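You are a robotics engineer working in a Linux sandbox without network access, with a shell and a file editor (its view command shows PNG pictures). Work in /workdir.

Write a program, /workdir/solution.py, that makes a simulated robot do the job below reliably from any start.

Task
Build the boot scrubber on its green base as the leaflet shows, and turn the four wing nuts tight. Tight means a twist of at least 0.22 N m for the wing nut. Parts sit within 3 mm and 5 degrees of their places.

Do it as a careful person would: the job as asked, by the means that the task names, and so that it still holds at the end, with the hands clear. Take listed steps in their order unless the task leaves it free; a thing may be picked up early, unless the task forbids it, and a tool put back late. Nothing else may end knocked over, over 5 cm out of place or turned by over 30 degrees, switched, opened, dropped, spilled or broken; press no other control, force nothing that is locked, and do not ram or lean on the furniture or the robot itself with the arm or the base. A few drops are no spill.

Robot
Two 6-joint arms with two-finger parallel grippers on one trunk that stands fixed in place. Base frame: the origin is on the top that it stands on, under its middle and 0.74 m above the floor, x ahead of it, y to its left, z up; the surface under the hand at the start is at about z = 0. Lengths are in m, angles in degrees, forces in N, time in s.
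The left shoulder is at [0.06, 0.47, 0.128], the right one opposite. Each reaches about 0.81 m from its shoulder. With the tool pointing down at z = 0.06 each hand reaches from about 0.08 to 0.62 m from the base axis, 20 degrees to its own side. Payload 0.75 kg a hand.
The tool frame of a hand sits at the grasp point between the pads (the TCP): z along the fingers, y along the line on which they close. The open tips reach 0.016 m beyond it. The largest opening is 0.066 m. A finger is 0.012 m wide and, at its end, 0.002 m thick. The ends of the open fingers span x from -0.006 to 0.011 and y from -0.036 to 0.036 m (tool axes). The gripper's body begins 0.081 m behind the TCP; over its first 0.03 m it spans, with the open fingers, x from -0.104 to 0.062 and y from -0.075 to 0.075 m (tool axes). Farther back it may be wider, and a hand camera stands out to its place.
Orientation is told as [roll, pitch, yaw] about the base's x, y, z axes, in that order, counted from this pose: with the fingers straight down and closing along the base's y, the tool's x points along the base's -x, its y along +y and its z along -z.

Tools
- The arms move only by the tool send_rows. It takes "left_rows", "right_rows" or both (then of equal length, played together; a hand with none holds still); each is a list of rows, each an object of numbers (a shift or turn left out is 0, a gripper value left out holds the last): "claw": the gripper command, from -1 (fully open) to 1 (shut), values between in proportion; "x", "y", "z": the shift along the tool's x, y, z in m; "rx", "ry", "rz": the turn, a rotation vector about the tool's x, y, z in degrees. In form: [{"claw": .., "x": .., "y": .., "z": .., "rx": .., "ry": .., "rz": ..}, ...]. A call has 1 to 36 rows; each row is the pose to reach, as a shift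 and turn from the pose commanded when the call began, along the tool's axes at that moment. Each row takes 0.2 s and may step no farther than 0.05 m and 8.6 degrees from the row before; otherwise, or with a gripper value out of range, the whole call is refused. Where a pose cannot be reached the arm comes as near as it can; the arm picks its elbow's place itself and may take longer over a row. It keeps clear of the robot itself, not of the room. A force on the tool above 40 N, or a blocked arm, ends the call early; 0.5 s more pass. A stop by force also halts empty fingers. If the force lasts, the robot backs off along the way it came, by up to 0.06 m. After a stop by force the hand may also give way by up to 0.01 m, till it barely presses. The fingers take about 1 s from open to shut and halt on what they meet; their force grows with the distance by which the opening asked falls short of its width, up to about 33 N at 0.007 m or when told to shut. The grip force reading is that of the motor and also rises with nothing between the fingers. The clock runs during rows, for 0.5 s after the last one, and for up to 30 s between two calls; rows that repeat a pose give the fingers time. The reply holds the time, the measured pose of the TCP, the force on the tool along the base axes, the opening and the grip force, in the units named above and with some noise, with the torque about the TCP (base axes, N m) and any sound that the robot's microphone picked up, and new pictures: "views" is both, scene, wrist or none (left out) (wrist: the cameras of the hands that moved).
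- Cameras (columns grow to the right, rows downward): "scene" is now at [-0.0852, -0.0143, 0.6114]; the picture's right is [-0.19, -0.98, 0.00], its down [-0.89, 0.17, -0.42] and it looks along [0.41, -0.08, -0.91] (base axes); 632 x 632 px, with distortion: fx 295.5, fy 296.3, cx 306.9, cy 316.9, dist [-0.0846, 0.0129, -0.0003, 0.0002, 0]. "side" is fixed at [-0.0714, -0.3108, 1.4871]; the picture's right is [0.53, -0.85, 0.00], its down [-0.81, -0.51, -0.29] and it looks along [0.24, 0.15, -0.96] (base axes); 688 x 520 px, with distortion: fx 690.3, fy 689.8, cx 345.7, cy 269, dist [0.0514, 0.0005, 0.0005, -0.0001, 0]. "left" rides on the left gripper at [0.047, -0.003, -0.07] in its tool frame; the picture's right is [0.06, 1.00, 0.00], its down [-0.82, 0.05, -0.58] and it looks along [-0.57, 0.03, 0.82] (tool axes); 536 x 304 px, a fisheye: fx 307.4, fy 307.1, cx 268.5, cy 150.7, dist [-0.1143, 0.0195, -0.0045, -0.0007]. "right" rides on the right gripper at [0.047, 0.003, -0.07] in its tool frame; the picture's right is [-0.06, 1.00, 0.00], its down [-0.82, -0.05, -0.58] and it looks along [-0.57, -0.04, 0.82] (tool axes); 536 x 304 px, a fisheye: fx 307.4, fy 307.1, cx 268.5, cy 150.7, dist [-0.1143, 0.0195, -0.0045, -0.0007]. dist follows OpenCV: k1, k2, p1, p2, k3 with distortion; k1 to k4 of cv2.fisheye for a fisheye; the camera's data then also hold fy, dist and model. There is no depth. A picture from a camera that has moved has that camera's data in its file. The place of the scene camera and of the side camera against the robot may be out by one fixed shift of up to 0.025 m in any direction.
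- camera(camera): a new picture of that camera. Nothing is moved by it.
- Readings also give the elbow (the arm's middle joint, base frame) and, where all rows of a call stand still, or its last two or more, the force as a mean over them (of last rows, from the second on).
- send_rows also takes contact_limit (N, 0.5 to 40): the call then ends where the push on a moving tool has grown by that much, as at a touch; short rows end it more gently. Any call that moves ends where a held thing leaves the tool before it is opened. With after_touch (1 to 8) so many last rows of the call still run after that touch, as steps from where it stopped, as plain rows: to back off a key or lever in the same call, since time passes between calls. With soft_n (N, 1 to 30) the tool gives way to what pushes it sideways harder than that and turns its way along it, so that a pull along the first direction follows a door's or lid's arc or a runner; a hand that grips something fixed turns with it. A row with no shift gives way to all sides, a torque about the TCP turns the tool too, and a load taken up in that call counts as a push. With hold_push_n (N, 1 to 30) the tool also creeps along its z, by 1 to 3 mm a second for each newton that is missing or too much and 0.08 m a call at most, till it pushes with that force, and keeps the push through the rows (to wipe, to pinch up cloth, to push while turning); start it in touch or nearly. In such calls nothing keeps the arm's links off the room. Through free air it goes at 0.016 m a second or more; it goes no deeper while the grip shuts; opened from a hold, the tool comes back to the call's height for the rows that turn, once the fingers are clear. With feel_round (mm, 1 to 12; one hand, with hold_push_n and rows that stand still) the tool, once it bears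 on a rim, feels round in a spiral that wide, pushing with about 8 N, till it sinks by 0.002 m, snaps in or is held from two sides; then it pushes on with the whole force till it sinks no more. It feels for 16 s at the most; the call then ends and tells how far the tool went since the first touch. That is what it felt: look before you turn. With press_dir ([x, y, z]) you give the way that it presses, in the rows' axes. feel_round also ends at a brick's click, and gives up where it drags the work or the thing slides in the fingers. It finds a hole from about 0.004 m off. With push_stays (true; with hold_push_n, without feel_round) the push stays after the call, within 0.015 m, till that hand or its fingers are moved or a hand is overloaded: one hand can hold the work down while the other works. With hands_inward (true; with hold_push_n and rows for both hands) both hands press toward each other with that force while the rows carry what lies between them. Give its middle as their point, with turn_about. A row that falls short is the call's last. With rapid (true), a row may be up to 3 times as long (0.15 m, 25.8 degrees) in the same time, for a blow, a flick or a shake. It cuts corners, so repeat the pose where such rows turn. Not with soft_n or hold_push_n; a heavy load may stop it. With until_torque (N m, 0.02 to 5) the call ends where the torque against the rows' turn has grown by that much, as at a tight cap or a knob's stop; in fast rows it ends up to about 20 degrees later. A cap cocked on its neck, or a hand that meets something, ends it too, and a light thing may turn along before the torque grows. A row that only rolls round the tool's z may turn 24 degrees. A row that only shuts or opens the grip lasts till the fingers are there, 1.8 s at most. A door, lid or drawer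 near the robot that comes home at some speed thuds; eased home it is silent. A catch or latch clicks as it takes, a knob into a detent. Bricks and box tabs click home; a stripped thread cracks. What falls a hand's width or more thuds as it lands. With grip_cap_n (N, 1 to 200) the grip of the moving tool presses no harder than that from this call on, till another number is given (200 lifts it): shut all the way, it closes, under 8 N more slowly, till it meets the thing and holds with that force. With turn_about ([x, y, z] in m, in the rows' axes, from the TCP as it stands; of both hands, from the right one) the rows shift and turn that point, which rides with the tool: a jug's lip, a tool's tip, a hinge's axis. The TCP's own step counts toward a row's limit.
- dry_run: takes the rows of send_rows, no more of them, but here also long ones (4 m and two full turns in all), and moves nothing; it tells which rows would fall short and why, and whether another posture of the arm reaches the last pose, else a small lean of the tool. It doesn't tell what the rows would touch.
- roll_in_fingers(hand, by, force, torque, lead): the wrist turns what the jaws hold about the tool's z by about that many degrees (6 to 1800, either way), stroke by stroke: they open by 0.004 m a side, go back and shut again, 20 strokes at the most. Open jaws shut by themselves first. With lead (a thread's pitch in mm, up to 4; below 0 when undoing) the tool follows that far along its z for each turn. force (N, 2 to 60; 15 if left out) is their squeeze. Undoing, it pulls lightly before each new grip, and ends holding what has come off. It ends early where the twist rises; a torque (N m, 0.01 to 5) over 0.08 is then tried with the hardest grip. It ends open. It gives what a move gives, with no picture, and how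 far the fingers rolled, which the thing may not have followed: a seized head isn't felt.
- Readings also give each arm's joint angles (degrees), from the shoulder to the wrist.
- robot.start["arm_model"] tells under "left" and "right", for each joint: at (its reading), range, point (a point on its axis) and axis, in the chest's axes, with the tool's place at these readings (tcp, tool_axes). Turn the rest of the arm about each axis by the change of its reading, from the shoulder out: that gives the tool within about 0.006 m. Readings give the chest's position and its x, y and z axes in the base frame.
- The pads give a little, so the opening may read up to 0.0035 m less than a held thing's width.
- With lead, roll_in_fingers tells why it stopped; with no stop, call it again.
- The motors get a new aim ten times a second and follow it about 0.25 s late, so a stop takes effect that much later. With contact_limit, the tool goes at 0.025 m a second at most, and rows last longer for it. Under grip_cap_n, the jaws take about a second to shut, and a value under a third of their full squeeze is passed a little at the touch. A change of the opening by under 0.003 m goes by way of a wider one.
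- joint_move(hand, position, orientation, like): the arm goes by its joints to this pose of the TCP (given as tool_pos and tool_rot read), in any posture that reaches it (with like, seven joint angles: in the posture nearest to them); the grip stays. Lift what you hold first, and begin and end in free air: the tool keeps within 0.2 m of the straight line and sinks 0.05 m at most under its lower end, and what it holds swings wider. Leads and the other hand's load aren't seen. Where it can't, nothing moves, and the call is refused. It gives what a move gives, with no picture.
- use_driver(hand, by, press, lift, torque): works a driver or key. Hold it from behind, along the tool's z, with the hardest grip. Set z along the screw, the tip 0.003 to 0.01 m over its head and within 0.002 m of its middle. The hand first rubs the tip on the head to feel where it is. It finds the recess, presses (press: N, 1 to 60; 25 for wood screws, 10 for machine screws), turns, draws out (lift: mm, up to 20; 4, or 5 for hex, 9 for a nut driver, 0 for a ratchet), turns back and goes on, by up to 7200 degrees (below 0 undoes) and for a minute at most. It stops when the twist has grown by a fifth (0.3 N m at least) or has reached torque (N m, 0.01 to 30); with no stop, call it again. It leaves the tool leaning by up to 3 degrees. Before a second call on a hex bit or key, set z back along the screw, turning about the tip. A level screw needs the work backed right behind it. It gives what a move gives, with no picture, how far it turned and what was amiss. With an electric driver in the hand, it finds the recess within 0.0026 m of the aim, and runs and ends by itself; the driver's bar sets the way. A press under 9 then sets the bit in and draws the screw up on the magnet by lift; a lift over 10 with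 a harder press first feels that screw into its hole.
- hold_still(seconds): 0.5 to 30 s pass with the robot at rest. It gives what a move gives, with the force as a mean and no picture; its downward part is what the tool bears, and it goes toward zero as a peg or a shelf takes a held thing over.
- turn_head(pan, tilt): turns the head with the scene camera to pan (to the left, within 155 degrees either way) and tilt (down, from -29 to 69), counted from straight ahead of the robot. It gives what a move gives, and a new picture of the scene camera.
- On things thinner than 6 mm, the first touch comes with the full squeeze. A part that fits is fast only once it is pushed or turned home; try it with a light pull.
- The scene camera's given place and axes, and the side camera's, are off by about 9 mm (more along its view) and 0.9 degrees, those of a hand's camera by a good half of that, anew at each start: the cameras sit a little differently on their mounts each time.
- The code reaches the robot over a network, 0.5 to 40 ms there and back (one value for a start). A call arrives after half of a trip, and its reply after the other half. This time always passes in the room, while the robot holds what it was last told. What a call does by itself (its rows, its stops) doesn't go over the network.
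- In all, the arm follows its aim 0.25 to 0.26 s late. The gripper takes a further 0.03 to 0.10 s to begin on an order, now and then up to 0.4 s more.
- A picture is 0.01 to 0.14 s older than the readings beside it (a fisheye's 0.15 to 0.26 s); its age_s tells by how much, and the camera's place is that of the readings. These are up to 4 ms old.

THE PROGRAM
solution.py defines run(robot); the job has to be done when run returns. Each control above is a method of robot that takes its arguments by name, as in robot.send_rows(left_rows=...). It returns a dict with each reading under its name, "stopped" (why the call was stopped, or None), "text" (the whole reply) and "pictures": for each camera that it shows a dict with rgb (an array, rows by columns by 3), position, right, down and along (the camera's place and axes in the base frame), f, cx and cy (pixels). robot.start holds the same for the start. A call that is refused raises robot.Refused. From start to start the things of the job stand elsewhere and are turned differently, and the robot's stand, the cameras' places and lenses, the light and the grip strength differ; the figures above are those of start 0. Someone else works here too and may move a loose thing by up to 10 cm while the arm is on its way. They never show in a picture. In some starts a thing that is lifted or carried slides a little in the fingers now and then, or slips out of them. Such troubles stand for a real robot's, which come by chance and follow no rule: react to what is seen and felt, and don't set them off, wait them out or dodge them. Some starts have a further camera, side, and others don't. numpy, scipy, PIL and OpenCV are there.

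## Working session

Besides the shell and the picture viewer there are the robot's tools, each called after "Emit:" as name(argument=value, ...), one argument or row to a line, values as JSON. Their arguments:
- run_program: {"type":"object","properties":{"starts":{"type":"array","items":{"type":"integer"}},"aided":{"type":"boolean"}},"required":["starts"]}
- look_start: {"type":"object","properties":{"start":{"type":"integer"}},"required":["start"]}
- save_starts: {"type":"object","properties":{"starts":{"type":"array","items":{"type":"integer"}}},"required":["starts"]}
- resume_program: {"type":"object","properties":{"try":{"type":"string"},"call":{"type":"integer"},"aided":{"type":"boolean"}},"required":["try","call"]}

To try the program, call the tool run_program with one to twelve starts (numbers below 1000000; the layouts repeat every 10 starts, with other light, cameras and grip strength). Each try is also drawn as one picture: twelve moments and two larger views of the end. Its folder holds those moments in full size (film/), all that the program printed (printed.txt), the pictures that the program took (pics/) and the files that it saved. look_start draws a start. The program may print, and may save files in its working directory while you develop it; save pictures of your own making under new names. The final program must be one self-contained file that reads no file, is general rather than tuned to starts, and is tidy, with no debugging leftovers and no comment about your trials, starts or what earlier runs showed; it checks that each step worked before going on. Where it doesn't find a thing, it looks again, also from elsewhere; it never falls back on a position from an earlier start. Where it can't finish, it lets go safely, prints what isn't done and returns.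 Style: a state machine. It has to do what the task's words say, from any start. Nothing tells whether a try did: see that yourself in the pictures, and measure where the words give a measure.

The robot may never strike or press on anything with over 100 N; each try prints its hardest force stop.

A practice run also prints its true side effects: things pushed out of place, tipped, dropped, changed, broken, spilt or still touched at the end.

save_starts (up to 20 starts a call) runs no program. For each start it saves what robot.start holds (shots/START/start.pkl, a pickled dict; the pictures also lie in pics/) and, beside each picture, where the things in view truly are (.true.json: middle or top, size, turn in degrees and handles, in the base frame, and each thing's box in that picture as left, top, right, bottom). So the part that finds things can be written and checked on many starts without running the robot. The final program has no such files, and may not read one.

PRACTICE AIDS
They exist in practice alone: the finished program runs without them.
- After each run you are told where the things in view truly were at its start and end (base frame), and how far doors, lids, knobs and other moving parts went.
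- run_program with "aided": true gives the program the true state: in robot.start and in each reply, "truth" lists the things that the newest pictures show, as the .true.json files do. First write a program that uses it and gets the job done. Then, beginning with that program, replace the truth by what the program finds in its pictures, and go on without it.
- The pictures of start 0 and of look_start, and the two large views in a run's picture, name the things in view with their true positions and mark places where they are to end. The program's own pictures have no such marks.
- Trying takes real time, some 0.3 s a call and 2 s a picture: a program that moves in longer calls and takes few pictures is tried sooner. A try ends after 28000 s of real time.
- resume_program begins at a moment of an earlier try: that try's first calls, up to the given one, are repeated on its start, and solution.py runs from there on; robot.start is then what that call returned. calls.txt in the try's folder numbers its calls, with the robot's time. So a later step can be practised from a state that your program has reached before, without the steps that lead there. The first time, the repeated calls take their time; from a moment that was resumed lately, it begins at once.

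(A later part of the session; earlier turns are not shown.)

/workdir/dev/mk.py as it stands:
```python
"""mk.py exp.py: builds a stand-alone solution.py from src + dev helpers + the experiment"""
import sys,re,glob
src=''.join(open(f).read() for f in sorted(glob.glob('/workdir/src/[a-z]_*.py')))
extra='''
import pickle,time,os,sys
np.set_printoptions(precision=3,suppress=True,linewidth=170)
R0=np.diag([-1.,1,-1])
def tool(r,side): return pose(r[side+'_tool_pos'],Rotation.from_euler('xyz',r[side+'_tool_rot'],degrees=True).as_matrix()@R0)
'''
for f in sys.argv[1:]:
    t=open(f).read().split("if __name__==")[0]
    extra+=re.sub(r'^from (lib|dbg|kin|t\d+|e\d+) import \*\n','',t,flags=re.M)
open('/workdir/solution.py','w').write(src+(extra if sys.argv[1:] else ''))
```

```bash
cd /workdir; cat src/j_cell.py
```

```text
# ---------------------------------------------------------------- both arms and the head at the bench

SIDE_PANS, SURVEY_TILT = (-38, 38), 55
SLIP = 10 * DEG
PATCHES = np.array(list(itertools.product((0.16, 0.36, 0.56), np.arange(-0.6, 0.61, 0.2), [0.0])))
REGION = [lathe(0, 0, [(115, 0), (115, 20)], WOOD, 8)]


def pointing(position, heading, tilt=0.0):
    """A tool pose whose camera looks toward the heading, with the fingers leaning that way by the tilt."""
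    return pose(position, turn(Z * heading) @ turn(-Y * tilt) @ DOWN)


def backed_off(tool, distance=0.055):
    return tool @ pose(-Z * distance)


def rocked(tool, angle):
    """The pose turned about the line between the fingertips, as a held part may turn."""
    return tool @ pose(PAD, turn(Y * angle)) @ pose(-PAD)


def whitener(covariance, shift, tilt):
    """Weights for a measured pose, with the least doubt that its covariance does not show."""
    return np.linalg.inv(np.linalg.cholesky(covariance + np.diag(np.repeat([shift, tilt], 3) ** 2)))


class Cell:
    def __init__(self, robot):
        self.robot, self.bench = robot, Bench()
        self.arms = [Arm(robot, side) for side in SHOULDERS]
        self.held, self.patches = {}, []

    def other(self, arm):
        return self.arms[arm is self.arms[0]]

    def moving_bodies(self, arm, joints, opening=None):
        bodies = arm.bodies(joints, opening)[3:]
        if arm in self.held:
            part, in_hand = self.held[arm]
            tool = tool_pose(arm.side, joints)
            bodies += [Body(part.solids, rocked(tool, slip) @ in_hand) for slip in (-SLIP, SLIP)]
        return bodies

    def obstacles(self, arm, without=None):
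        """What the arm has to keep clear of. The table lies no higher than the part that is to be taken."""
        level = 0 if without is None else min(without.corners()[:, 2].min(), 0)
        without = self.held[arm][0] if arm in self.held else without
        return self.bench.bodies(without) + ROOM + [Body(TABLE_TOP, pose(Z * level))] + arm.bodies()[:1]

    def lift_off(self, arm):
        """Lifts the held part off the table, and away from an arm's foot if it lies close to one."""
        part, in_hand = self.held[arm]
        lifted = arm.leaned(raised(backed_off(arm.tool, 0.05), 0.015))
        away = np.concatenate([part.corners() - shoulder for shoulder in SHOULDERS.values()]) * (1, 1, 0)
        away = away[norm(away).argmin()]
        slanting = pose(unit(away) * 0.035) @ lifted
        if norm(away) < 0.135 and arm.reaches(slanting):
            crowd = Crowd(self.bench.bodies(part))
            if all(crowd.clearance([Body(part.solids, tool @ in_hand), *finger_bodies(tool, arm.opening)]) > 2 * MM
                   for tool in between(arm.tool, slanting, (0.2, 0.4, 0.6, 0.8))):
                lifted = slanting
        return arm.glide(lifted, 0.06)

    def route(self, arm, goal, opening=None):
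        """Waypoints to the goal's joints that keep clear of everything, or None."""
        fixed, other = Crowd(self.obstacles(arm)), Crowd(self.other(arm).bodies())

        def room(joints):
            bodies = self.moving_bodies(arm, joints, opening)
            return min(fixed.clearance(bodies, 0.012), other.clearance(bodies, 0.03) - 0.018)

        def clear(start, end):
            fractions = np.linspace(0, 1, int(abs(end - start)[:3].max() / (3 * DEG)
                                              + abs(end - start)[3:].max() / (20 * DEG)) + 3)[1:]
            return all(room(start + (end - start) * fraction) >= least for fraction in fractions)

        def lifted(joints, height, reach):
            tool = tool_pose(arm.side, joints)
            outward = (tool[:3, 3] - SHOULDERS[arm.side]) * (1, 1, 0)
            spot = SHOULDERS[arm.side] * (1, 1, 0) + unit(outward) * min(norm(outward), reach)
            joints = joints_for(arm.side, pose(spot + Z * max(height, tool[2, 3]), tool[:3, :3]))
            return np.clip(joints - arm.offsets, LOWEST, HIGHEST) + arm.offsets

        def ways_up(end):
            """Clear ways up from an end; if need be, the whole arm is first raised and turned aside."""
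            for first in [[]] + [[end + np.array([waist, -12, 0, 0, 0, 0]) * DEG] for waist in (0, 8, -8)]:
                for height, reach in ((0.22, 0.5), (0.27, 0.4), (0.27, 0.28)):
                    way = first + [lifted([end, *first][-1], height, reach)]
                    if not np.isnan(way).any() and all(map(clear, [end] + way, way)):
                        yield way

        for wanted in (0.011, 0.005) if not np.isnan(goal).any() else ():
            least = min(wanted, room(arm.joints) - MM, max(room(goal) - MM, 2 * MM))
            if room(goal) < least:
                break
            if clear(arm.joints, goal):
                return [goal]
            for up, down in itertools.product(*(itertools.islice(ways_up(end), 3) for end in (arm.joints, goal))):
                if clear(up[-1], down[-1]):
                    return up + down[::-1] + [goal]
        return None

    def travel(self, arm, tool, opening=None):
        goal = joints_for(arm.side, tool)
        if not arm.reaches(tool, 0):
            raise Setback("a pose is out of reach")
        route = self.route(arm, goal, opening)
        if route is None and not self.is_parked(self.other(arm)):
            self.park(self.other(arm))
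            route = self.route(arm, goal, opening)
        if route is None:
            raise Setback("no clear way for the %s arm" % arm.side)
        if arm.swing(route, opening=opening):
            raise Setback("the %s arm was stopped on its way" % arm.side)

    def rest_pose(self, arm, variant=0):
        outward = np.sign(SHOULDERS[arm.side][1])
        heading, reach = ((95, 0.25), (15, 0.22))[variant]
        spot = SHOULDERS[arm.side] * (1, 1, 0) + turn(Z * outward * heading * DEG) @ X * reach
        return pointing(spot + Z * (0.2, 0.27)[variant], outward * heading * DEG)

    def is_parked(self, arm, variant=0):
        return norm(arm.tool[:3, 3] - self.rest_pose(arm, variant)[:3, 3]) < 0.04

    def park(self, arm, variant=0):
        if not self.is_parked(arm, variant):
            route = self.route(arm, joints_for(arm.side, self.rest_pose(arm, variant)))
            if route is None or arm.swing(route):
                raise Setback("the %s arm cannot get out of the way" % arm.side)

    def head_view(self, pan, tilt=SURVEY_TILT):
        view = View(self.robot.turn_head(pan=pan, tilt=tilt)["pictures"]["scene"])
        view.screens = [body for arm in self.arms for body in arm.bodies()]
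        return view

    def lose(self, arm):
        """Notes that the held part is left where it is: it may have fallen there, and lie in any way."""
        part, in_hand = self.held.pop(arm)
        part.frame, part.astray, arm.load = flattened(arm.tool @ in_hand), True, 0.0
        self.bench.upset.add(part.kind)

    def withdraw(self, arm):
        """Loosens the fingers unless they carry a part, and raises the hand out of whatever it is near."""
        if arm in self.held and (arm.opening < EMPTY or not arm.shut):
            self.lose(arm)
        if arm not in self.held and arm.opening < WIDE_OPEN - 0.012:
            arm.set_opening(arm.opening + 0.008)
        for _ in range(9):
            if Crowd(self.obstacles(arm)).clearance(self.moving_bodies(arm, arm.joints)) > 0.015:
                break
            ways = (raised(arm.tool, 0.02), backed_off(arm.tool, 0.02), arm.leaned(raised(arm.tool, 0.02)))
            way = next(filter(arm.reaches, ways), None)
            if way is None:
                break
            before = arm.tool
            arm.glide(way, 0.03, free=False, contact_limit=22)
            if arm in self.held and norm(gap(arm.tool, before)[:3]) < 0.01:
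                self.lose(arm)
                arm.set_opening(arm.opening + 0.008)

    def follow_base(self, variant, least=0.0):
        """Parks the arms and finds the base anew with the head. Returns the picture."""
        for arm in self.arms:
            self.park(arm, variant)
        view = self.head_view(0)
        if not any(self.bench.track_base(view, reach, least) for reach in (0.06, 0.15)):
            raise Setback("the base is lost")
        return view

    def survey(self, variant=0):
        """Looks over the whole table with the head."""
        views = [self.follow_base(variant, 4 * MM)] + [self.head_view(pan) for pan in SIDE_PANS]
        for view in views:
            self.bench.place_head(view)
        if not self.bench.leaflet:
            self.bench.find_leaflet(views)
        self.bench.take_stock(views)

    def arms_near(self, point):
        return sorted(self.arms, key=lambda arm: norm(SHOULDERS[arm.side] - point))

    def views_around(self, spot):
        """Up to four pictures of a place, from different sides."""
        region, views, tried = Body(REGION, pose(spot * (1, 1, 0))), [], []
        for arm in np.repeat(self.arms_near(spot), 2):
            self.park(self.other(arm))
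            if self.go_and_see(arm, region, [region], (0.3, 0.36, 0.44), (48, 62, 76), tried=tried, apart=0.6):
                views.append(arm.look())
                views[-1].screens += self.other(arm).bodies() + arm.bodies()[:1]
                tried.append(arm.tool)
        return views

    def comb_table(self, kinds):
        """Goes on looking over the table, patch by patch, with the hands' cameras till a part of the kinds shows."""
        self.patches = self.patches or sorted(PATCHES, key=lambda patch: -norm(patch - self.bench.base.frame[:3, 3]))
        while self.patches and not any(map(self.bench.loose, kinds)):
            patch = self.patches.pop()
            arm = self.arms_near(patch)[0]
            crowd = Crowd(self.obstacles(arm))
            tools = [tool for tool in self.viewpoints(arm, patch, (0.3, 0.36), (75, 60, 45), range(-90, 91, 30), 25 * DEG)
                     if crowd.clearance(self.moving_bodies(arm, joints_for(arm.side, tool), WIDE_OPEN), 0.04) >= 0.04]
            if tools:
                try:
                    self.travel(arm, tools[len(tools) // 6], WIDE_OPEN)
                except Setback:
                    continue
                view = arm.look()
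                view.screens += self.other(arm).bodies() + arm.bodies()[:1]
                self.bench.take_stock([view], whole_table=False)

    def viewpoints(self, arm, target, distances, elevations, headings, sight=27 * DEG):
        """Reachable tool poses whose camera sees the target; headings count from the arm's own."""
        outward = target - SHOULDERS[arm.side]
        for distance, elevation, heading in itertools.product(distances, elevations, headings):
            tool = pointing((0, 0, 0), np.arctan2(outward[1], outward[0]) + heading * DEG,
                            (90 - elevation) * DEG - sight)
            tool[:3, 3] = target - carry(tool, arm.mount[:3, 3] + distance * (turn(-Y * sight) @ Z))
            if arm.reaches(tool, 7 * DEG):
                yield tool

    def go_and_see(self, arm, body, scene, distances, elevations, keep_off=(), then=None, also=np.zeros((0, 3)),
                   tried=(), apart=0.35):
        """Takes the hand's camera to where it sees as much of the body's outline as it can."""
        corners = np.r_[body.corners(), also]
        target = (corners.min(0) + corners.max(0)) / 2
        tools = [tool for sight in (18, 31)
                 for tool in self.viewpoints(arm, target, distances, elevations, range(-120, 121, 24), sight * DEG)]
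        promises = []
        for tool in tools + [arm.tool]:
            view = arm.imagine(tool)
            pixels = view.project(corners)
            fresh = all(norm(unit(view.eye - target) - unit(carry(old, arm.mount[:3, 3]) - target)) > apart
                        for old in tried)
            if fresh and view.shows(pixels, 14).all():
                delay = arm.effort(tool) + (0 if then is None else arm.effort(tool, joints_for(arm.side, then)))
                promises.append((np.sqrt(norm(np.ptp(pixels, axis=0))) * np.exp(-delay / 30), tool))
        fixed, moving = Crowd(self.obstacles(arm)), Crowd(keep_off)
        merits = []
        for promise, tool in sorted(promises, key=lambda pair: -pair[0]):
            bodies = self.moving_bodies(arm, joints_for(arm.side, tool), WIDE_OPEN)
            if min(moving.clearance(bodies, 0.035) - 0.015, fixed.clearance(bodies, 0.02)) > 0.019:
                edges = Edges(arm.imagine(tool), body, scene, 8)
                merits.append((promise * (edges.weight.sum() / edges.whole) ** 2, tool))
                if len(merits) >= 16:
                    break
        for _, tool in sorted(merits, key=lambda pair: -pair[0])[:3]:
            if arm.effort(tool) < 0.01 and arm.opening > WIDE_OPEN - 3 * MM:
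                return True
            route = self.route(arm, joints_for(arm.side, tool), WIDE_OPEN)
            if route is not None:
                return not arm.swing(route, opening=WIDE_OPEN)
        return False

    def sight_fingers(self, arm):
        """Finds where the hand's camera sits by looking at its own fingertips. True if they were seen."""
        sightings = []
        for opening in (0.008, 0.036, WIDE_OPEN):
            arm.send([arm.aim] * 3, opening)
            view = arm.look()
            view.frame, view.screens = arm.given_mount, []
            tips = finger_bodies(pose(), arm.opening, FINGER_TIPS)
            sightings += [(view, tip, tips) for tip in tips]
        nudge = best_nudge(sightings, view.frame, (0.012, 0.012, 0.018, 0, 0, 0), (0.7 * MM, 0.7 * MM, 2 * MM, 1, 1, 1))
        belief = Belief([view for view, _, _ in sightings[::2]], np.array([4, 4, 8]) * MM, 0.45 * DEG)
        belief.apply(gap(inverse(nudge @ view.frame) @ view.frame, pose()))
        if share(fit(sightings, [belief], (7, 5, 4, 3, 2, 2))) < 0.35:
            return False
        arm.mount = view.frame
        arm.finger_sighting = view.frame, whitener(belief.covariance, 0.15 * MM, 0.05 * DEG)
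        return True

    def sight_base(self, arm):
        """Measures the hand's camera against the base, for the adjustment. True if the fit is beyond doubt."""
        base, view = self.bench.base, arm.look()
        starts = [view.frame]
        yaws = yaw_of(base.frame) + np.arange(-16, 17, 1) * DEG
        score, frame = Ground([view], base.frame[:3, 3], 0.35).best(BASE_PATTERN, FEET, yaws=yaws)
        if score > 0.3:
            starts.insert(len(arm.base_sightings) >= 2, base.frame @ inverse(frame) @ view.frame)
        steps = [np.zeros(6), *np.r_[np.eye(6), -np.eye(6)] * np.repeat([0.02, 4 * DEG], 3)]
        best = (0.0, None)
        for step, start in itertools.product(steps, starts):
            view.frame = nudged(base.frame, step) @ inverse(base.frame) @ start
            view.screens = finger_bodies(view.frame @ inverse(arm.mount), arm.opening)
            belief = Belief([view] + view.screens, 0.03, 5 * DEG)
            support = share(fit([(view, base, self.bench.bodies())], [belief], (14, 10, 6, 4, 3, 2)))
            if support > best[0]:
                weights = whitener(belief.covariance, 0.3 * MM, 0.05 * DEG)
                best = support, (arm.reading, inverse(base.frame) @ view.frame, weights)
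            if support > 0.8:
                break
        if best[0] > 0.7:
            arm.base_sightings.append(best[1])
        return best[0] > 0.7

    def adjust(self):
        """Finds the joints' offsets, the cameras' mounts and the base's place that suit all sightings."""
        base = self.bench.base
        guess = np.r_[base.frame[:2, 3], FEET, yaw_of(base.frame)]

        def misfit(values):
            terms = [(values[:4] - guess) / (0.03, 0.03, 0.7 * MM, 3 * DEG)]
            for arm, (offsets, shift) in zip(self.arms, values[4:].reshape(2, 2, 6)):
                mount, weights = arm.finger_sighting
                terms += [offsets / (np.repeat([1.5, 4.5], 3) * DEG), weights @ shift]
                for reading, seen, weights in arm.base_sightings:
                    camera = tool_pose(arm.side, reading + offsets) @ mount @ nudged(pose(), shift)
                    terms.append(weights @ gap(inverse(flat_pose(*values[:4]) @ seen) @ camera, pose()))
            return np.concatenate(terms)

        start = np.r_[guess, np.concatenate([np.r_[arm.calibration, np.zeros(6)] for arm in self.arms])]
        best = least_squares(misfit, start, x_scale=MM, max_nfev=6)
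        best = least_squares(misfit, best.x, x_scale=MM, max_nfev=6, loss="soft_l1", f_scale=2)
        moved = flat_pose(*best.x[:4]) @ inverse(base.frame)
        for body in self.bench.bodies():
            body.frame = moved @ body.frame
        for arm, (offsets, shift) in zip(self.arms, best.x[4:].reshape(2, 2, 6)):
            arm.calibration, arm.mount = offsets, arm.finger_sighting[0] @ nudged(pose(), shift)
        return np.sqrt(np.mean(best.fun ** 2))

    def calibrate(self, arm, wanted=5):
        """Looks at the base from postures that differ as much as they can."""
        target, arm.base_sightings = self.bench.base.frame[:3, 3] + Z * 0.04, []
        crowd = Crowd(self.obstacles(arm))
        tools = [tool for tool in self.viewpoints(arm, target, (0.29, 0.35), (48, 62, 76), range(-120, 121, 20))
                 if crowd.clearance(self.moving_bodies(arm, joints_for(arm.side, tool)), 0.05) >= 0.05]
        postures = np.array([joints_for(arm.side, tool) for tool in tools]) * (2, 2, 2, 1, 1, 0.6)
        novelty = -norm(postures - postures.mean(0))
        for attempt in range(min(len(tools), 2 * wanted)):
            choice = novelty.argmax()
            distance = norm(postures - postures[choice])
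            novelty = np.minimum(novelty, distance) if attempt else distance
            try:
                self.travel(arm, tools[choice])
            except Setback:
                continue
            if self.sight_base(arm):
                self.adjust()
            if len(arm.base_sightings) >= wanted:
                break
        self.park(arm)
        return len(arm.base_sightings) >= 3
```

```bash
cd /workdir; sed -n 1,330p src/m_job.py
```

```text
# ---------------------------------------------------------------- the job, as a state machine

MOST_SETBACKS, MOST_TRIES, MOST_STROKES = 9, 6, 26
PITCH, TIGHT, OVER_STRIP, AROUND_NUT = 1.25 * MM, 0.38, 2.5 * MM, 0.054


class Builder:
    """Each state is a method that does one step, checks it and returns the next state.

    get_ready -> choose -> inspect -> grasp -> bring -> align -> insert -> lower -> verify -> count_in -> choose
    A wing nut goes insert -> start_nut -> run_down <-> tighten -> verify.
    A part that no arm can take straight to its seat goes grasp -> lay_down, or inspect -> draw_near.
    With no part in sight, choose -> search. A Setback leads to recover -> review, and from there by
    look_at_seat back into the step or to choose; after too many, to give_up. All ends in finish -> report."""

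    def __init__(self, robot):
        self.cell = Cell(robot)
        self.bench, self.arms, self.planner = self.cell.bench, self.cell.arms, Planner(self.cell)
        self.ready, self.move, self.surveyed_for = False, None, None
        self.watching = self.shaken = False
        self.setbacks = self.searches = self.detours = self.tries = 0
        self.nut_grip, self.running_torques = None, []

    def run(self):
        state = self.get_ready
        while state:
            state = self.advance(state)

    def advance(self, state):
        try:
            return state()
        except (Setback, self.cell.robot.Refused, ValueError) as setback:
            print("setback in %s: %s" % (state.__name__, setback))
            self.setbacks += 1
            if state == self.finish:
                return self.report
            return self.recover if self.setbacks < MOST_SETBACKS else self.give_up

    # -- getting ready and choosing

    def get_ready(self):
        cell, bench = self.cell, self.bench
        for arm in self.arms:
            cell.park(arm, self.setbacks % 2)
            if arm.finger_sighting is None and not cell.sight_fingers(arm):
                raise Setback("the fingers were not seen")
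        views = [cell.head_view(pan + 7 * self.setbacks * (-1) ** self.setbacks) for pan in (0, *SIDE_PANS)]
        if not bench.find_base(views[0]):
            raise Setback("the base was not found")
        seen = inverse(bench.base.frame) @ views[0].frame
        bench.learn_head(views[0])
        for view in views[1:]:
            bench.place_head(view)
        bench.find_leaflet(views)
        for arm in self.arms:
            if not cell.calibrate(arm):
                raise Setback("the %s arm could not be calibrated" % arm.side)
        cell.adjust()
        views[0].frame, bench.leaflet = bench.base.frame @ seen, []
        bench.learn_head(views[0])
        self.ready, self.setbacks = True, 0
        return self.choose

    def wanted_kinds(self):
        """The kinds of part that the leaflet's present step still needs."""
        wanted = ([kind for kind in step if self.bench.free_seats(kind)] for step in STEPS)
        return next(filter(None, wanted), [])

    def choose(self):
        kinds = self.wanted_kinds()
        for arm in self.arms:
            arm.correct()
        if not kinds:
            return self.finish
        if self.shaken:
            return self.review
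        if kinds[0] not in (self.surveyed_for or ()):
            self.cell.survey()
            self.surveyed_for = kinds
        self.detours += 1
        if self.detours > 12:
            self.detours = 0
            raise Setback("no part gets to its seat")
        self.move = self.planner.best_move([part for kind in kinds for part in self.bench.loose(kind)], self.arms)
        if self.move is None:
            return self.search
        return self.take() if self.move.part.astray else self.inspect

    def take(self):
        return self.grasp if self.move.pull is None else self.draw_near

    def search(self):
        """Looks for parts from other places: with the arms parked elsewhere, then with the hands' cameras."""
        bench, kinds = self.bench, self.wanted_kinds()
        parts = [part for kind in kinds for part in bench.loose(kind)]
        self.searches, self.detours = self.searches + (not self.cell.patches), 0
        if self.searches % 4 == 1:
            self.cell.survey(1)
        elif self.searches % 4 == 2:
            bench.upset.update(kinds)
            for part in parts:
                self.hunt(part)
            for kind in [kind for kind in kinds if len(bench.loose(kind)) < len(bench.free_seats(kind))]:
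                bench.parts.append(Part(kind, bench.base.frame))
                self.hunt(bench.parts[-1])
        elif self.searches % 4 == 3:
            for part in parts:
                bench.rule_out(part)
            self.cell.comb_table(kinds)
        else:
            bench.ruled_out.clear()
            self.planner.failed_grips.clear()
            raise Setback("no %s is found that can be taken" % kinds[0].name)
        return self.choose

    def hunt(self, part):
        """Looks from several sides for a part that may lie in any way near its place, or forgets it."""
        part.astray = True
        views = self.cell.views_around(part.frame[:3, 3])
        if len(views) < 2 or not self.bench.trace(views, part, 0.17):
            self.bench.parts.remove(part)

    # -- taking a part

    def inspect(self):
        """Measures the chosen part with the hand that is to take it."""
        arm, part, other = self.move.arm, self.move.part, self.cell.other(self.move.arm)
        distances = (0.16, 0.2, 0.25, 0.32) if len(part.kind.holes) == 1 else (0.2, 0.25, 0.3, 0.35, 0.42)
        if Crowd(other.bodies()).clearance([part], 0.25) < 0.25:
            self.cell.park(other)
        tried, views = [], []
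        while len(tried) < 2:
            if self.cell.go_and_see(arm, part, self.bench.bodies(), distances, (48, 62, 76), other.bodies(),
                                    part.frame @ self.move.grip.tool, tried=tried):
                views.append(arm.look())
                if self.bench.pinpoint(views[-1], part):
                    self.move = self.planner.best_move([part], [arm], self.move.clearing)
                    if self.move is None or self.move.part is not part:
                        return self.choose
                    return self.take()
                tried.append(arm.tool)
            elif self.cell.is_parked(other):
                break
            else:
                self.cell.park(other)
        self.bench.rule_out(part)
        if part.kind in self.bench.upset:
            self.bench.parts.append(Part(part.kind, part.frame))
            self.hunt(self.bench.parts[-1])
        if part.kind is NUT and views:
            self.bench.take_stock(views[:1], whole_table=False)
        else:
            self.surveyed_for = None
        return self.choose

    def grasp(self):
        arm, part, grip = self.move.arm, self.move.part, self.move.grip
        self.cell.travel(arm, backed_off(part.frame @ grip.tool), grip.opening)
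        found = self.bench.still_there(arm.look(), part)
        tool = part.frame @ grip.tool
        self.planner.failed_grips.append(tool)
        if not found:
            raise Setback("the %s has been moved" % part.kind.name)
        arm.glide(backed_off(tool, 0.04), 0.05)
        arm.settle(backed_off(tool, 0.04), PAD[None], 1.5 * MM)
        if arm.glide(backed_off(tool, 0.005), 0.03, contact_limit=20):
            raise Setback("the fingers met something")
        arm.glide(tool, 0.015)
        if arm.miss(tool, PAD[None]) < 5 * MM and arm.settle(tool, PAD[None], 0.9 * MM, 3) > 2.6 * MM:
            arm.settle(tool, PAD[None], 2.6 * MM, 3)
        if arm.miss(tool, PAD[None]) > 2.6 * MM:
            raise Setback("the fingers did not get down")
        if not -min(4.5 * MM, 0.6 * grip.width) < arm.set_opening(0) - grip.width < 2.5 * MM:
            raise Setback("the fingers did not close on the " + part.kind.name)
        self.planner.failed_grips.pop()
        self.cell.held[arm] = part, self.pinched(inverse(arm.tool) @ part.frame)
        arm.load, self.tries, self.watching = part.kind.mass, 0, False
        if self.move.seat is not None and self.threaded():
            return self.lower
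        if part.astray:
            part.astray = False
            self.cell.withdraw(arm)
        else:
            self.cell.lift_off(arm)
        self.check_hold()
        return self.lay_down if self.move.seat is None else self.bring

    def pinched(self, in_hand):
        """The nearest pose that flat fingers allow the held part: it can only slide and rock between them."""
        slip = gap(pose(-PAD) @ in_hand @ self.move.grip.tool @ pose(PAD), pose())
        slip *= (1, 0, 1, 0, 1, self.move.part.kind is NUT)
        return pose(PAD) @ nudged(pose(), slip) @ pose(-PAD) @ inverse(self.move.grip.tool)

    def check_hold(self):
        if self.move.arm.opening < EMPTY or not self.move.arm.shut or self.move.arm not in self.cell.held:
            raise Setback("the %s has slipped out" % self.move.part.kind.name)

    def tool_for(self, height):
        """The tool's pose that has the held part at the given height over its target."""
        arm = self.move.arm
        tool = raised(self.move.target, height) @ inverse(self.cell.held[arm][1])
        return arm.leaned(tool) if self.move.part.kind is NUT else tool

    def follow_hand(self):
        """Notes where the held part is now; returns its step from the target."""
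        part, in_hand = self.cell.held[self.move.arm]
        part.frame = self.move.arm.tool @ in_hand
        return gap(part.frame, self.move.target)

    def let_go(self, opening):
        arm = self.move.arm
        del self.cell.held[arm]
        self.move.part.frame = self.move.target
        arm.set_opening(opening)
        arm.load = 0.0

    def lay_down(self):
        arm, part, grip = self.move.arm, self.move.part, self.move.grip
        rescued = grip in part.kind.rescues
        self.planner.failed_grips.append(self.tool_for(0))
        self.cell.travel(arm, self.tool_for(0.06))
        self.planner.failed_grips.pop()
        self.check_hold()
        if not arm.glide(self.tool_for(0.005), 0.03, free=False, contact_limit=20):
            arm.glide(self.tool_for(0 if rescued else -MM), 0.015, free=False)
        self.let_go(grip.width + 7 * MM if rescued else grip.opening)
        if not part.upright:
            sideways = pose(-0.025 * unit(arm.tool[:3, 2] * (1, 1, 0.2))) @ arm.tool
            if arm.reaches(sideways, 0):
                arm.glide(sideways, 0.02, free=False)
        part.frame = flattened(part.frame)
        arm.glide(backed_off(arm.tool, 0.055), 0.06)
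        return self.choose

    def draw_near(self):
        """Reaches over the part with shut fingers and draws it across the table."""
        arm, part = self.move.arm, self.move.part
        tool = part.frame @ self.move.grip.tool
        self.cell.travel(arm, raised(tool, 0.04), 0.0)
        arm.glide(raised(tool, 0.015), 0.03)
        arm.settle(raised(tool, 0.015), PAD[None], 2 * MM)
        arm.glide(tool, 0.015, free=False, contact_limit=15)
        arm.glide(pose(self.move.pull) @ tool, 0.025, free=False, contact_limit=20)
        arm.glide(raised(arm.tool, 0.05), 0.05)
        part.frame, part.astray, self.surveyed_for = self.move.target, False, None
        return self.choose

    # -- setting a part on its pegs

    def peg_top(self):
        """The height over its seat at which the held part meets the pegs."""
        return self.move.part.kind.peg + self.bench.base.frame[2, 3] - self.move.target[2, 3]

    def bring(self):
        """Carries the part to well above its seat, and has the other hand's camera watch the place."""
        arm, part, target = self.move.arm, self.move.part, self.move.target
        lever = norm(carry(self.cell.held[arm][1], Body(part.solids, pose()).corners()) - PAD).max()
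        high = self.tool_for(self.planner.hover_height(part.kind, target) + 1.3 * lever * SLIP)
        inward = unit((SHOULDERS[arm.side] - high[:3, 3]) * (1, 1, 0))
        stages = [pose(inward * distance) @ high for distance in np.arange(0, 0.1, 0.01)]
        self.cell.travel(arm, next((stage for margin in (5, 2, 0) for stage in stages
                                    if arm.reaches(stage, margin * DEG)), high))
        self.check_hold()
        self.follow_hand()
        twists = np.arange(0, 360, 45) * DEG if part.kind is NUT else [0]
        way = [body for tool in (self.tool_for(0), self.tool_for(self.peg_top()), arm.tool) if arm.reaches(tool, 0)
               for twist in twists
               for body in arm.bodies(joints_for(arm.side, tool) + np.eye(6)[5] * twist, WIDE_OPEN)[2:]]
        other = self.cell.other(arm)
        self.watching = self.cell.go_and_see(other, part, self.bench.bodies() + arm.bodies(),
                                             (0.2, 0.25, 0.3, 0.36, 0.44), (22, 33, 44), way + [part],
                                             also=Body(part.solids, target).corners())
        if not self.watching:
            self.cell.park(other)
        return self.align

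    def look_at_work(self):
        """Pictures of the work from both hands, each with the things that it may show."""
        arm = self.move.arm
        views = [arm.look()] + ([self.cell.other(arm).look()] if self.watching else [])
        return list(zip(views, [self.bench.bodies(), self.bench.bodies() + arm.bodies()]))

    def landmarks(self):
        """The base, and what has been put on it in the leaflet's present step and the one before."""
        step = [self.move.part.kind in kinds for kinds in STEPS].index(True)
        recent = sum(STEPS[max(step - 1, 0):step + 1], ())
        return [self.bench.base] + [part for part in self.bench.seated() if part.kind in recent]

    def slid_poses(self, sightings, pad, search):
        """Where the held part may be: first where it is believed, then where it seems to have slid."""
        part = self.move.part
        guesses, long = [part.frame], len(part.kind.holes) > 1
        if search and part.kind is NUT:
            search_pose(sightings, pad, (0.005, 0, 0.004, 0, 12 * DEG, 40 * DEG), (MM, 1, MM, 1, 4 * DEG, 4 * DEG))
        elif search and not long:
            search_pose(sightings, pad, (0.008, 0, 0.008, 0, 18 * DEG, 0), (1.2 * MM, 1, 1.2 * MM, 1, 3 * DEG, 1))
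        elif search:
            search_pose(sightings, pose(pad[:3, 3], part.frame[:3, :3]), (0, 0, 0.01, 0, 22 * DEG, 0),
                        (1, 1, 0.7 * MM, 1, 0.5 * DEG, 1))
        guesses += [part.frame] * search
        for part.frame in guesses[:] if long else ():
            search_pose(sightings, part.frame, (0.02, 0, 0, 0, 0, 0), (0.7 * MM,) * 6, part.frame[:3, 0])
            guesses.append(part.frame)
        return [guess for i, guess in enumerate(guesses) if not any(np.allclose(guess, old) for old in guesses[:i])]

    def measure_held(self, search=False):
        """Measures the held part against the base with both hands' cameras; returns how well it fits."""
        self.check_hold()
        arm, part, landmarks = self.move.arm, self.move.part, self.landmarks()
        arm.correct()
        self.cell.held[arm] = part, self.pinched(self.cell.held[arm][1])
        (own, _), *others = sights = self.look_at_work()
        self.follow_hand()
        for view, scene in others:
            register(view, landmarks, scene)
        pad, of_part = arm.tool @ pose(PAD - Z * 4 * MM), [(view, part, scene) for view, scene in sights]
        of_base = [(view, body, scene) for view, scene in sights for body in landmarks]
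        cameras = [thing for view, _ in sights for thing in (view, *view.screens)]
        starts, trials = [thing.frame for thing in cameras], []
        margin = 0.02 if len(part.kind.holes) > 1 else 0.05
        rocking = np.array([0.5, 3, 6 if part.kind is NUT else 0.3]) * DEG
        steps = camera_steps(of_base[:len(landmarks)]) if search else [np.zeros(6)]
        for (rank, part.frame), step in itertools.product(enumerate(self.slid_poses(of_part, pad, search)), steps):
            place(cameras, starts)
            hand = Belief([own, part, *own.screens], 0.8 * MM, 0.2 * DEG, pad)
            hand.apply(np.r_[step[:3] @ pad[:3, :3], 0, 0, 0])
            support = fit(of_part + of_base, [hand, Belief([part], np.array([1.2, 0.3, 1.5]) * MM, rocking, pad),
                                              *(Belief([view], 0.5 * MM, 0.1 * DEG) for view, _ in others)], (6, 4, 3, 2))
            merit = share(support[:len(sights)]) + share(support[len(sights):]) - margin * bool(rank) - 0.03 * step.any()
            trials.append((merit, support, own.frame, part.frame))
```

```bash
cd /workdir; sed -n 330,620p src/m_job.py
```

```text
            trials.append((merit, support, own.frame, part.frame))
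        _, support, camera, part.frame = max(trials, key=lambda trial: trial[0])
        seen, around = np.split(support, [len(sights)])
        lost = around[:, 1].sum() > 40 and share(around) < 0.3
        if not search and (lost or share(seen) < 0.5):
            return self.measure_held(search=True)
        if lost:
            raise Setback("the base is not where it was")
        arm.correct(camera @ inverse(arm.mount))
        self.cell.held[arm] = part, inverse(arm.tool) @ part.frame
        if part.kind is NUT:
            self.move.target = self.move.target @ flat_pose(0, 0, 0, gap(part.frame, self.move.target)[5])
        return share(seen)

    def align(self):
        arm, part = self.move.arm, self.move.part
        self.tries += 1
        if self.tries > MOST_TRIES:
            raise Setback("the %s does not go on" % part.kind.name)
        if self.measure_held(search=True) < 0.33:
            raise Setback("the %s is not seen in the fingers" % part.kind.name)
        way = [self.tool_for(height) for height in (0, self.peg_top() + 0.01)]
        if self.planner.hand_room(arm, Crowd(self.cell.obstacles(arm)), way, arm.opening) < -2.5 * MM:
            raise Setback("the %s has slid too far in the fingers" % part.kind.name)
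        level = self.tool_for(self.follow_hand()[2])
        if arm.reaches(level):
            arm.glide(level, 0.04)
        arm.glide(way[1], 0.04)
        self.measure_held(search=True)
        return self.insert

    def threaded(self):
        """Whether all the part's holes are believed to be on their pegs, below the tops."""
        part = self.move.part
        miss = carry(part.frame, part.kind.holes) - carry(raised(self.move.target, self.peg_top()), part.kind.holes)
        return miss[:, 2].max() < -2.5 * MM and norm(miss[:, :2]).max() < 3.5 * MM

    def on_pegs(self):
        self.measure_held()
        return self.threaded()

    def feel_around(self, height, radius):
        """Rubs the part over the pegs in a spiral, so that the soft arm drops it in where it fits."""
        arm, tool, centre = self.move.arm, self.tool_for(height), raised(self.move.target, height)
        lever = abs(self.move.part.kind.holes).max() or np.inf
        steps = [radius * np.sin(angle / 8) ** 0.7
                 * np.array([np.cos(angle), np.sin(angle), 0, 0, 0, 0.7 * np.sin(0.6 * angle) / lever])
                 for angle in np.linspace(0, 8 * np.pi, 34, endpoint=False)] + [np.zeros(6)] * 2
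        arm.play([joints_for(arm.side, nudged(centre, step) @ inverse(centre) @ tool) for step in steps], free=False)

    def insert(self):
        arm, part, top = self.move.arm, self.move.part, self.peg_top()
        onward = self.start_nut if part.kind is NUT else self.lower
        arm.glide(self.tool_for(top + 0.005), 0.015)
        arm.glide(self.tool_for(top + 0.002), 0.01)
        arm.settle(self.tool_for(top + 0.002), carry(self.cell.held[arm][1], part.kind.holes), 0.8 * MM, 3)
        arm.glide(self.tool_for(top - 0.0055), 0.008, free=False)
        if self.on_pegs():
            return onward
        self.feel_around(top - 0.005, (3 + 1.5 * ((self.tries - 1) // 2)) * MM)
        arm.glide(self.tool_for(top - 0.006), 0.008, free=False)
        if self.on_pegs() or part.kind is NUT:
            return onward
        arm.glide(self.tool_for(top + 0.012), 0.02, free=False)
        return self.align

    def lower(self):
        arm, part = self.move.arm, self.move.part
        for _ in range(4):
            if not arm.glide(self.tool_for(0.003), 0.03, free=False, contact_limit=20):
                arm.glide(self.tool_for(-0.0015), 0.01, free=False)
            self.measure_held()
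            height = (carry(part.frame, part.kind.holes) - self.move.target[:3, 3])[:, 2]
            if height.max() < 4 * MM:
                self.let_go(self.planner.widest_release(arm, self.move.grip))
                return self.verify
            self.feel_around(max(height.mean() - 0.004, -0.001), 1.5 * MM)
        raise Setback("the %s stuck on its way down" % part.kind.name)

    # -- screwing a wing nut on

    def sweep(self, angle, drop, step, **options):
        """Turns the hand clockwise about the stud, from the pose `nut_grip` on, while it sinks by `drop`."""
        arm, axis = self.move.arm, pose(self.move.target[:3, 3])
        tools = [axis @ flat_pose(0, 0, -drop * part, -angle * part) @ inverse(axis) @ self.nut_grip
                 for part in np.linspace(0, 1, int(abs(angle) / step) + 2)[1:]]
        self.nut_grip = tools[-1]
        return arm.play([joints_for(arm.side, arm.leaned(tool)) for tool in tools], free=False, **options)

    def grip_on_stud(self, height):
        """The pose that holds the nut as it is turned now, with its foot at the given height over the strip."""
        nut = self.move.arm.tool @ self.cell.held[self.move.arm][1]
        spot = self.move.target[:3, 3] + Z * (height + OVER_STRIP)
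        return flat_pose(*spot, yaw_of(nut)) @ self.move.grip.tool

    def start_nut(self):
        """Gives the nut its first turn under a light push, and tries it with a light pull."""
        arm, top = self.move.arm, self.peg_top()
        depth = (4 + 1.5 * min(self.tries, 3)) * MM
        self.nut_grip = raised(self.move.target, top - depth) @ inverse(self.cell.held[arm][1])
        jammed = self.sweep(LAST_TWIST - arm.reading[5], PITCH, 7.5 * DEG, until_torque=0.25)
        before = arm.tool
        for pull, give in ((0.006, 2.8 * MM), (0.02, 0.012)):
            if arm.glide(raised(before, pull), 0.01, free=False, contact_limit=30):
                raise Setback("the wing nut has jammed")
            if arm.tool[2, 3] - before[2, 3] < give and not jammed:
                arm.glide(before, 0.01, free=False)
                self.nut_grip, self.running_torques = self.grip_on_stud(top - 0.005), []
                self.cell.held[arm], self.move.engaged = (self.move.part, inverse(self.move.grip.tool)), True
                return self.run_down
        arm.swing([joints_for(arm.side, self.tool_for(top + 0.014))])
        return self.align

    def return_to_nut(self):
        """Brings the open fingers back around a nut that sits on its stud."""
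        arm, nut, grip = self.move.arm, self.move.part, self.move.grip
        height = max(nut.frame[2, 3] - self.move.target[2, 3], 0) + OVER_STRIP
        tools = [flat_pose(*self.move.target[:3, 3] + Z * height, yaw_of(nut.frame) + half) @ grip.tool for half in (0, np.pi)]
        self.nut_grip = min(tools, key=lambda tool: abs(joints_for(arm.side, arm.leaned(tool))[5] - 70 * DEG))
        self.cell.travel(arm, arm.leaned(raised(self.nut_grip, 0.035)), AROUND_NUT)
        view = arm.look()
        register(view, self.landmarks() + [nut], self.bench.bodies())
        arm.correct(view.frame @ inverse(arm.mount))
        self.cell.held[arm], self.running_torques, self.watching = (nut, inverse(grip.tool)), [], False
        return self.run_down

    def twist_torque(self):
        return self.move.arm.reply[self.move.arm.side + "_wrist_torque"][2]

    def regrip_nut(self, angle):
        """Lets go of the nut, turns the hand by the angle above it and shuts again. True if it has the hub."""
        arm = self.move.arm
        arm.set_opening(AROUND_NUT)
        self.nut_grip = raised(self.nut_grip, 0.016)
        arm.glide(arm.leaned(self.nut_grip), 0.05, free=False)
        self.sweep(angle, 0, 20 * DEG, rapid=True)
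        self.nut_grip = raised(self.nut_grip, -0.016)
        if arm.glide(arm.leaned(self.nut_grip), 0.025, contact_limit=20):
            raise Setback("the fingers met something")
        arm.settle(arm.leaned(self.nut_grip), PAD[None], 1.2 * MM, 2)
        return -4.5 * MM < arm.set_opening(0) - self.move.grip.width < 4 * MM

    def run_down(self):
        """Takes a new grip half a turn back and turns on, till the nut resists."""
        arm, grip = self.move.arm, self.move.grip
        while len(self.running_torques) < MOST_STROKES:
            if not (self.regrip_nut(-np.pi) or self.regrip_nut(np.pi / 2)):
                raise Setback("the fingers did not close on the wing nut")
            height = (self.nut_grip @ inverse(grip.tool) - self.move.target)[2, 3] - OVER_STRIP
            angle = 90 * DEG - arm.reading[5]
            drop = np.clip(PITCH * angle / (2 * np.pi), 0, max(height, 0))
            stopped = self.sweep(angle, drop, 7 * DEG, until_torque=0.2)
            self.running_torques.append(self.twist_torque())
            self.move.part.frame = raised(self.nut_grip, -OVER_STRIP) @ inverse(grip.tool)
            if stopped:
                self.nut_grip = self.grip_on_stud(max(height - drop, 0))
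                return self.tighten
        raise Setback("the wing nut turns without getting tight")

    def tighten(self):
        """Turns on in small steps till the torque stands well above what the wrist's friction shows."""
        arm, start = self.move.arm, self.move.arm.reading[5]
        friction = np.clip(np.median(self.running_torques), 0.08, 0.2)
        while arm.reading[5] < min(start + 70 * DEG, LAST_TWIST):
            self.sweep(3.5 * DEG, 0, 1.3 * DEG)
            if self.twist_torque() > friction + TIGHT:
                arm.send([arm.aim] * 3)
                if self.twist_torque() > friction + TIGHT - 0.05:
                    self.let_go(0.05)
                    return self.verify
            if arm.reading[5] < joints_for(arm.side, arm.leaned(self.nut_grip))[5] - arm.offsets[5] - 15 * DEG:
                raise Setback("the wrist does not follow")
        return self.run_down

    # -- checking, recovering and ending

    def verify(self):
        """Draws the hand back and sees that the part lies in its seat."""
        arm, part, target = self.move.arm, self.move.part, self.move.target
        clear = raised(arm.tool, self.planner.hover_height(part.kind, target) + 0.01)
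        arm.glide(clear if arm.reaches(clear) else arm.leaned(clear), 0.05)
        sights = self.look_at_work()
        for view, scene in sights:
            register(view, self.landmarks(), scene)
        sightings = [(view, part, scene) for view, scene in sights]
        if part.kind is NUT:
            search_pose(sightings, target, (MM, MM, 0.004, 0, 0, 90 * DEG), (MM, MM, MM, 1, 1, 4 * DEG))
        beliefs = [Belief([part], 2 * MM, 1.5 * DEG), *(Belief([view], 0.8 * MM, 0.2 * DEG) for view, _ in sights)]
        sightings += [(view, body, scene) for view, scene in sights for body in self.landmarks()]
        support = fit(sightings, beliefs, (5, 3, 2))
        miss = carry(part.frame, part.kind.holes) - carry(target, part.kind.holes)
        if share(support[:len(sights)]) < 0.25 or max(norm(miss[:, :2]).max(), miss[:, 2].max()) > 4.5 * MM:
            raise Setback("the %s is not seen in its seat" % part.kind.name)
        return self.count_in

    def count_in(self):
        part = self.move.part
        part.seat, part.frame = self.move.seat, self.move.target
        if part.kind is NUT:
            part.solids, self.shaken = SPUN_NUT, True
        self.cell.patches = []
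        self.setbacks = self.searches = self.detours = 0
        return self.choose

    def recover(self):
        """Frees the hands, puts down what one of them holds, and has the bench looked at anew."""
        self.surveyed_for = None
        for arm in self.arms:
            if arm in self.cell.held and self.move.engaged:
                del self.cell.held[arm]
                arm.set_opening(AROUND_NUT)
            self.cell.withdraw(arm)
        if not self.ready:
            return self.get_ready
        self.shaken = True
        if self.setbacks > 1:
            self.bench.upset.update(self.wanted_kinds())
        for arm, (part, _) in self.cell.held.items():
            spot = self.planner.spot_for(arm, part, self.move.grip, onward=False)
            if spot is None:
                raise Setback("there is no place for the " + part.kind.name)
            self.move = Move(arm, part, self.move.grip, spot)
            self.cell.held[arm] = part, inverse(self.move.grip.tool)
            return self.lay_down
        return self.choose

    def review(self):
        """After a setback, finds the base anew and sees what has become of the part that was being moved."""
        move, start = self.move, self.bench.base.frame
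        self.cell.follow_base(self.setbacks // 3 % 2)
        self.shaken = False
        if move and move.part.seat is None and move.part in self.bench.parts:
            if move.seat is not None and (move.engaged or norm(move.part.frame[:2, 3] - move.target[:2, 3]) < 0.02):
                move.target = self.bench.base.frame @ inverse(start) @ move.target
                return self.look_at_seat
            if move.part.astray:
                self.hunt(move.part)
        self.move = None
        return self.choose

    def look_at_seat(self):
        """Sees whether a part that has left the fingers over its seat is on its pegs, and goes on from there."""
        arm, part, target = self.move.arm, self.move.part, self.move.target
        self.cell.park(self.cell.other(arm))
        ghost = Body(part.solids, raised(target, self.peg_top()))
        found = (self.cell.go_and_see(arm, Body(part.solids, target), self.bench.bodies(part), (0.16, 0.2, 0.25, 0.32),
                                      (35, 48, 62), [ghost], also=ghost.corners())
                 and self.bench.find_on_pegs(arm.look(), part, target))
        if not (found or (self.move.engaged and self.setbacks < 4)):
            self.move = None
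            self.hunt(part)
            return self.choose
        part.astray, self.move.engaged = False, part.kind is NUT
        if part.kind is NUT:
            return self.return_to_nut
        if (carry(part.frame, part.kind.holes) - target[:3, 3])[:, 2].max() > 3 * MM:
            return self.grasp
        return self.count_in

    def give_up(self):
        """Lets go of a part that could not be put down in a free place, as low as it can be brought."""
        for arm in list(self.cell.held):
            del self.cell.held[arm]
            low = raised(arm.tool, PAD[2] - arm.tool[2, 3])
            if arm.reaches(low):
                arm.glide(low, 0.03, free=False, contact_limit=15)
            arm.set_opening(arm.opening + 0.012)
        return self.finish

    def finish(self):
        for arm in self.arms:
            self.cell.withdraw(arm)
        for arm in self.arms:
            self.cell.park(arm)
        return self.report

    def report(self):
        left = ["%d x %s" % (len(self.bench.free_seats(kind)), kind.name)
                for step in STEPS for kind in step if self.bench.free_seats(kind)]
        print("not done: " + ", ".join(left) if left else "the boot scrubber is built and its wing nuts are tight")


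def run(robot):
    Builder(robot).run()
```

```bash
cd /workdir/dev; cat lib.py | head -30; python3 mk.py && python3 -c "
import ast,sys,builtins
src=open('/workdir/solution.py').read()
t=ast.parse(src)
ns={}
exec(compile(src,'s','exec'),ns)
# undefined-name check
import symtable
def walk(tb):
    for s in tb.get_symbols():
        if s.is_global() and s.is_referenced() and s.get_name() not in ns and not hasattr(builtins,s.get_name()): print('UNDEF',tb.get_name(),s.get_name())
    for c in tb.get_children(): walk(c)
walk(symtable.symtable(src,'s','exec'))
print('ok',len(src.splitlines()), max(map(len,src.splitlines())))
"; grep -n "support\[" ../src/*.py; grep -n "follow_base\|track_base\|try_posture" ../src/*.py; cat t63.py; cat t54.py | head -40
```

```text
import glob,pickle,os,sys,json,time
SRC=os.environ.get('SRC','/workdir/src')
def source(upto='z'):
    return ''.join(open(f).read() for f in sorted(glob.glob(SRC+'/[a-z]_*.py')) if os.path.basename(f)[0]<=upto)
for _f in sorted(glob.glob(SRC+'/[a-z]_*.py')): exec(compile(open(_f).read(),_f,'exec'))
np.set_printoptions(precision=3,suppress=True,linewidth=170)
from mont import mont
def draw(view,bodies,scene,scale=2,reach=2,crop=None,gamma=1.0):
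    im=np.clip((view.rgb[...,::-1]/255)**gamma*255,0,255).astype(np.uint8)
    im=cv2.resize(im,None,fx=scale,fy=scale,interpolation=cv2.INTER_CUBIC)
    for b in bodies:
        e=Edges(view,b,scene)
        if not len(e.points): continue
        off,tr=e.search(reach)
        for p,o,t in zip(e.pixels,off,tr):
            c=(0,255,0) if t>0.25 and abs(o)<0.5 else (0,255,255) if t>0.25 and abs(o)<1 else (0,0,255) if t>0.25 else (255,0,255)
            q=(p+0.5)*scale-0.5
            cv2.circle(im,(int(q[0]*8),int(q[1]*8)),8,c,-1,cv2.LINE_AA,3)
    if crop is not None:
        x0,y0,x1,y1=[max(0,int(c*scale)) for c in crop]; im=im[y0:y1,x0:x1]
    return im
R0=np.diag([-1.,1,-1])
def tool(r,side): return pose(r[side+'_tool_pos'],Rotation.from_euler('xyz',r[side+'_tool_rot'],degrees=True).as_matrix()@R0)
PAL=np.array([(200,200,200),(0,160,0),(60,140,220),(0,0,0),(0,0,255),(0,255,255),(80,80,80),(255,0,255),(255,255,255),(255,120,0),(255,120,0),(255,120,0)],np.uint8)
def pics_of(run):
    """my call counter -> picture file"""
    d='/workdir/runs/'+run; files=sorted((f for f in glob.glob(d+'/pics/*.png') if not os.path.basename(f).startswith('000')),key=lambda f:int(os.path.basename(f).split('_')[0]))
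    calls=[int(l.split()[0]) for l in open(d+'/calls.txt') if l.split()[-1] in('camera','turn_head')]
    return dict(zip(calls,files)),len(calls),len(files)
def load_pic(f):
UNDEF top a
UNDEF top b
UNDEF top x
UNDEF top y
UNDEF top side
UNDEF top z
UNDEF top flip
UNDEF top tilt
UNDEF top level
UNDEF top yaw
ok 2500 140
../src/d_vision.py:213:            support[index] = 0, edges.weight.sum(), 0
../src/d_vision.py:232:                support[index, ::2] = edges.weight @ ((trust > 0.25)[:, None] & (abs(miss)[:, None] < (1, 2.5)))
../src/d_vision.py:296:    return support[..., 2 * nearly].sum() / (support[..., 1].sum() + 3)
../src/i_bench.py:136:        few, near = support[0, 1] < 12, norm(gap(part.frame, start)[:3]) < 5 * MM
../src/m_job.py:329:            merit = share(support[:len(sights)]) + share(support[len(sights):]) - margin * bool(rank) - 0.03 * step.any()
../src/m_job.py:521:        if share(support[:len(sights)]) < 0.25 or max(norm(miss[:, :2]).max(), miss[:, 2].max()) > 4.5 * MM:
../src/i_bench.py:62:    def track_base(self, view, reach, least):
../src/i_bench.py:142:    def try_posture(self, view, part, posture, flat):
../src/i_bench.py:168:            trials += [self.try_posture(view, part, posture, flat @ flat_pose(0, 0, 0, yaw)) for yaw in posture.yaws]
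../src/j_cell.py:162:    def follow_base(self, variant, least=0.0):
../src/j_cell.py:167:        if not any(self.bench.track_base(view, reach, least) for reach in (0.06, 0.15)):
../src/j_cell.py:173:        views = [self.follow_base(variant, 4 * MM)] + [self.head_view(pan) for pan in SIDE_PANS]
../src/m_job.py:559:        self.cell.follow_base(self.setbacks // 3 % 2)
from rec import *
import lib
orig=Bench.try_posture; T=[]
def tp(self,view,part,posture,flat):
    s,f=orig(self,view,part,posture,flat); trial=Part(part.kind,f); e=Edges(view,trial,self.bodies(part)+[trial]); o,t=e.search(3)
    T.append((s,e.weight@(t>0.25)/(e.weight.sum()+3),e.weight@np.exp(-0.5*(o/1.5)**2)*1 if 0 else e.weight@((t>0.25)*np.exp(-0.5*(o/1.5)**2))/(e.weight.sum()+3))); return s,f
Bench.try_posture=tp
for d in sorted(glob.glob('/workdir/runs/02[28]_start*')):
    run=os.path.basename(d); out=[]; want=None
    for c,t,s in loglines(run):
        if s.startswith('== '): want=nums(s.split(' at ')[1])[:2] if s.startswith('== inspect') and 'scraper' in s else None
        if want and s.startswith('  pinpoint True'):
            b=builder_at(run,c); v,arm=view_at(b,run,c); parts=b.bench.loose(BAR)
            if not parts: continue
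            p=min(parts,key=lambda p:norm(p.frame[:2,3]*1e3-want)); p.frame=flat_pose(*np.array(nums(s)[:2])*MM,0,nums(s)[3]*DEG); T.clear(); b.bench.pinpoint(v,p)
            if len(T)>1:
                T.sort(reverse=True); out.append('%.2f/%.2f %.2f/%.2f %.2f/%.2f |'%tuple(np.array(T[:2]).T.ravel()))
    print(run[1:3],run[-2:],*out)
from rec import *
rng=np.random.default_rng(0)
for run in sorted(os.path.basename(d) for p in sys.argv[2:] for d in glob.glob('/workdir/runs/%s*'%p)):
    L=list(loglines(run)); calls=[c-1 for c,t,l in L if l.startswith('stock')]; P=pics_of(run)[0]; out=[]
    for c in calls[::int(sys.argv[1])]:
        if c not in P or 'scene' not in P[c]: continue
        b=builder_at(run,c); B=b.bench; v=View(load_pic(P[c])); 
        for p in B.seated():
            if p.kind is NUT: p.solids=[lathe(0,0,[(20,0),(20,19)],CLUTTER,12,False)]
        v.screens=[body for a in b.arms for body in a.bodies(joints_for(a.side,b.cell.rest_pose(a)))]
        f0=B.base.frame; s=B.track_base(v,0.012); g=gap(B.base.frame,f0)
        out.append('%d:%.2f(%.1f %.1f %.1f)'%(len(B.seated()),s,g[0]*1e3,g[1]*1e3,g[5]/DEG))
    print(run[-2:],' '.join(out),flush=True)
```

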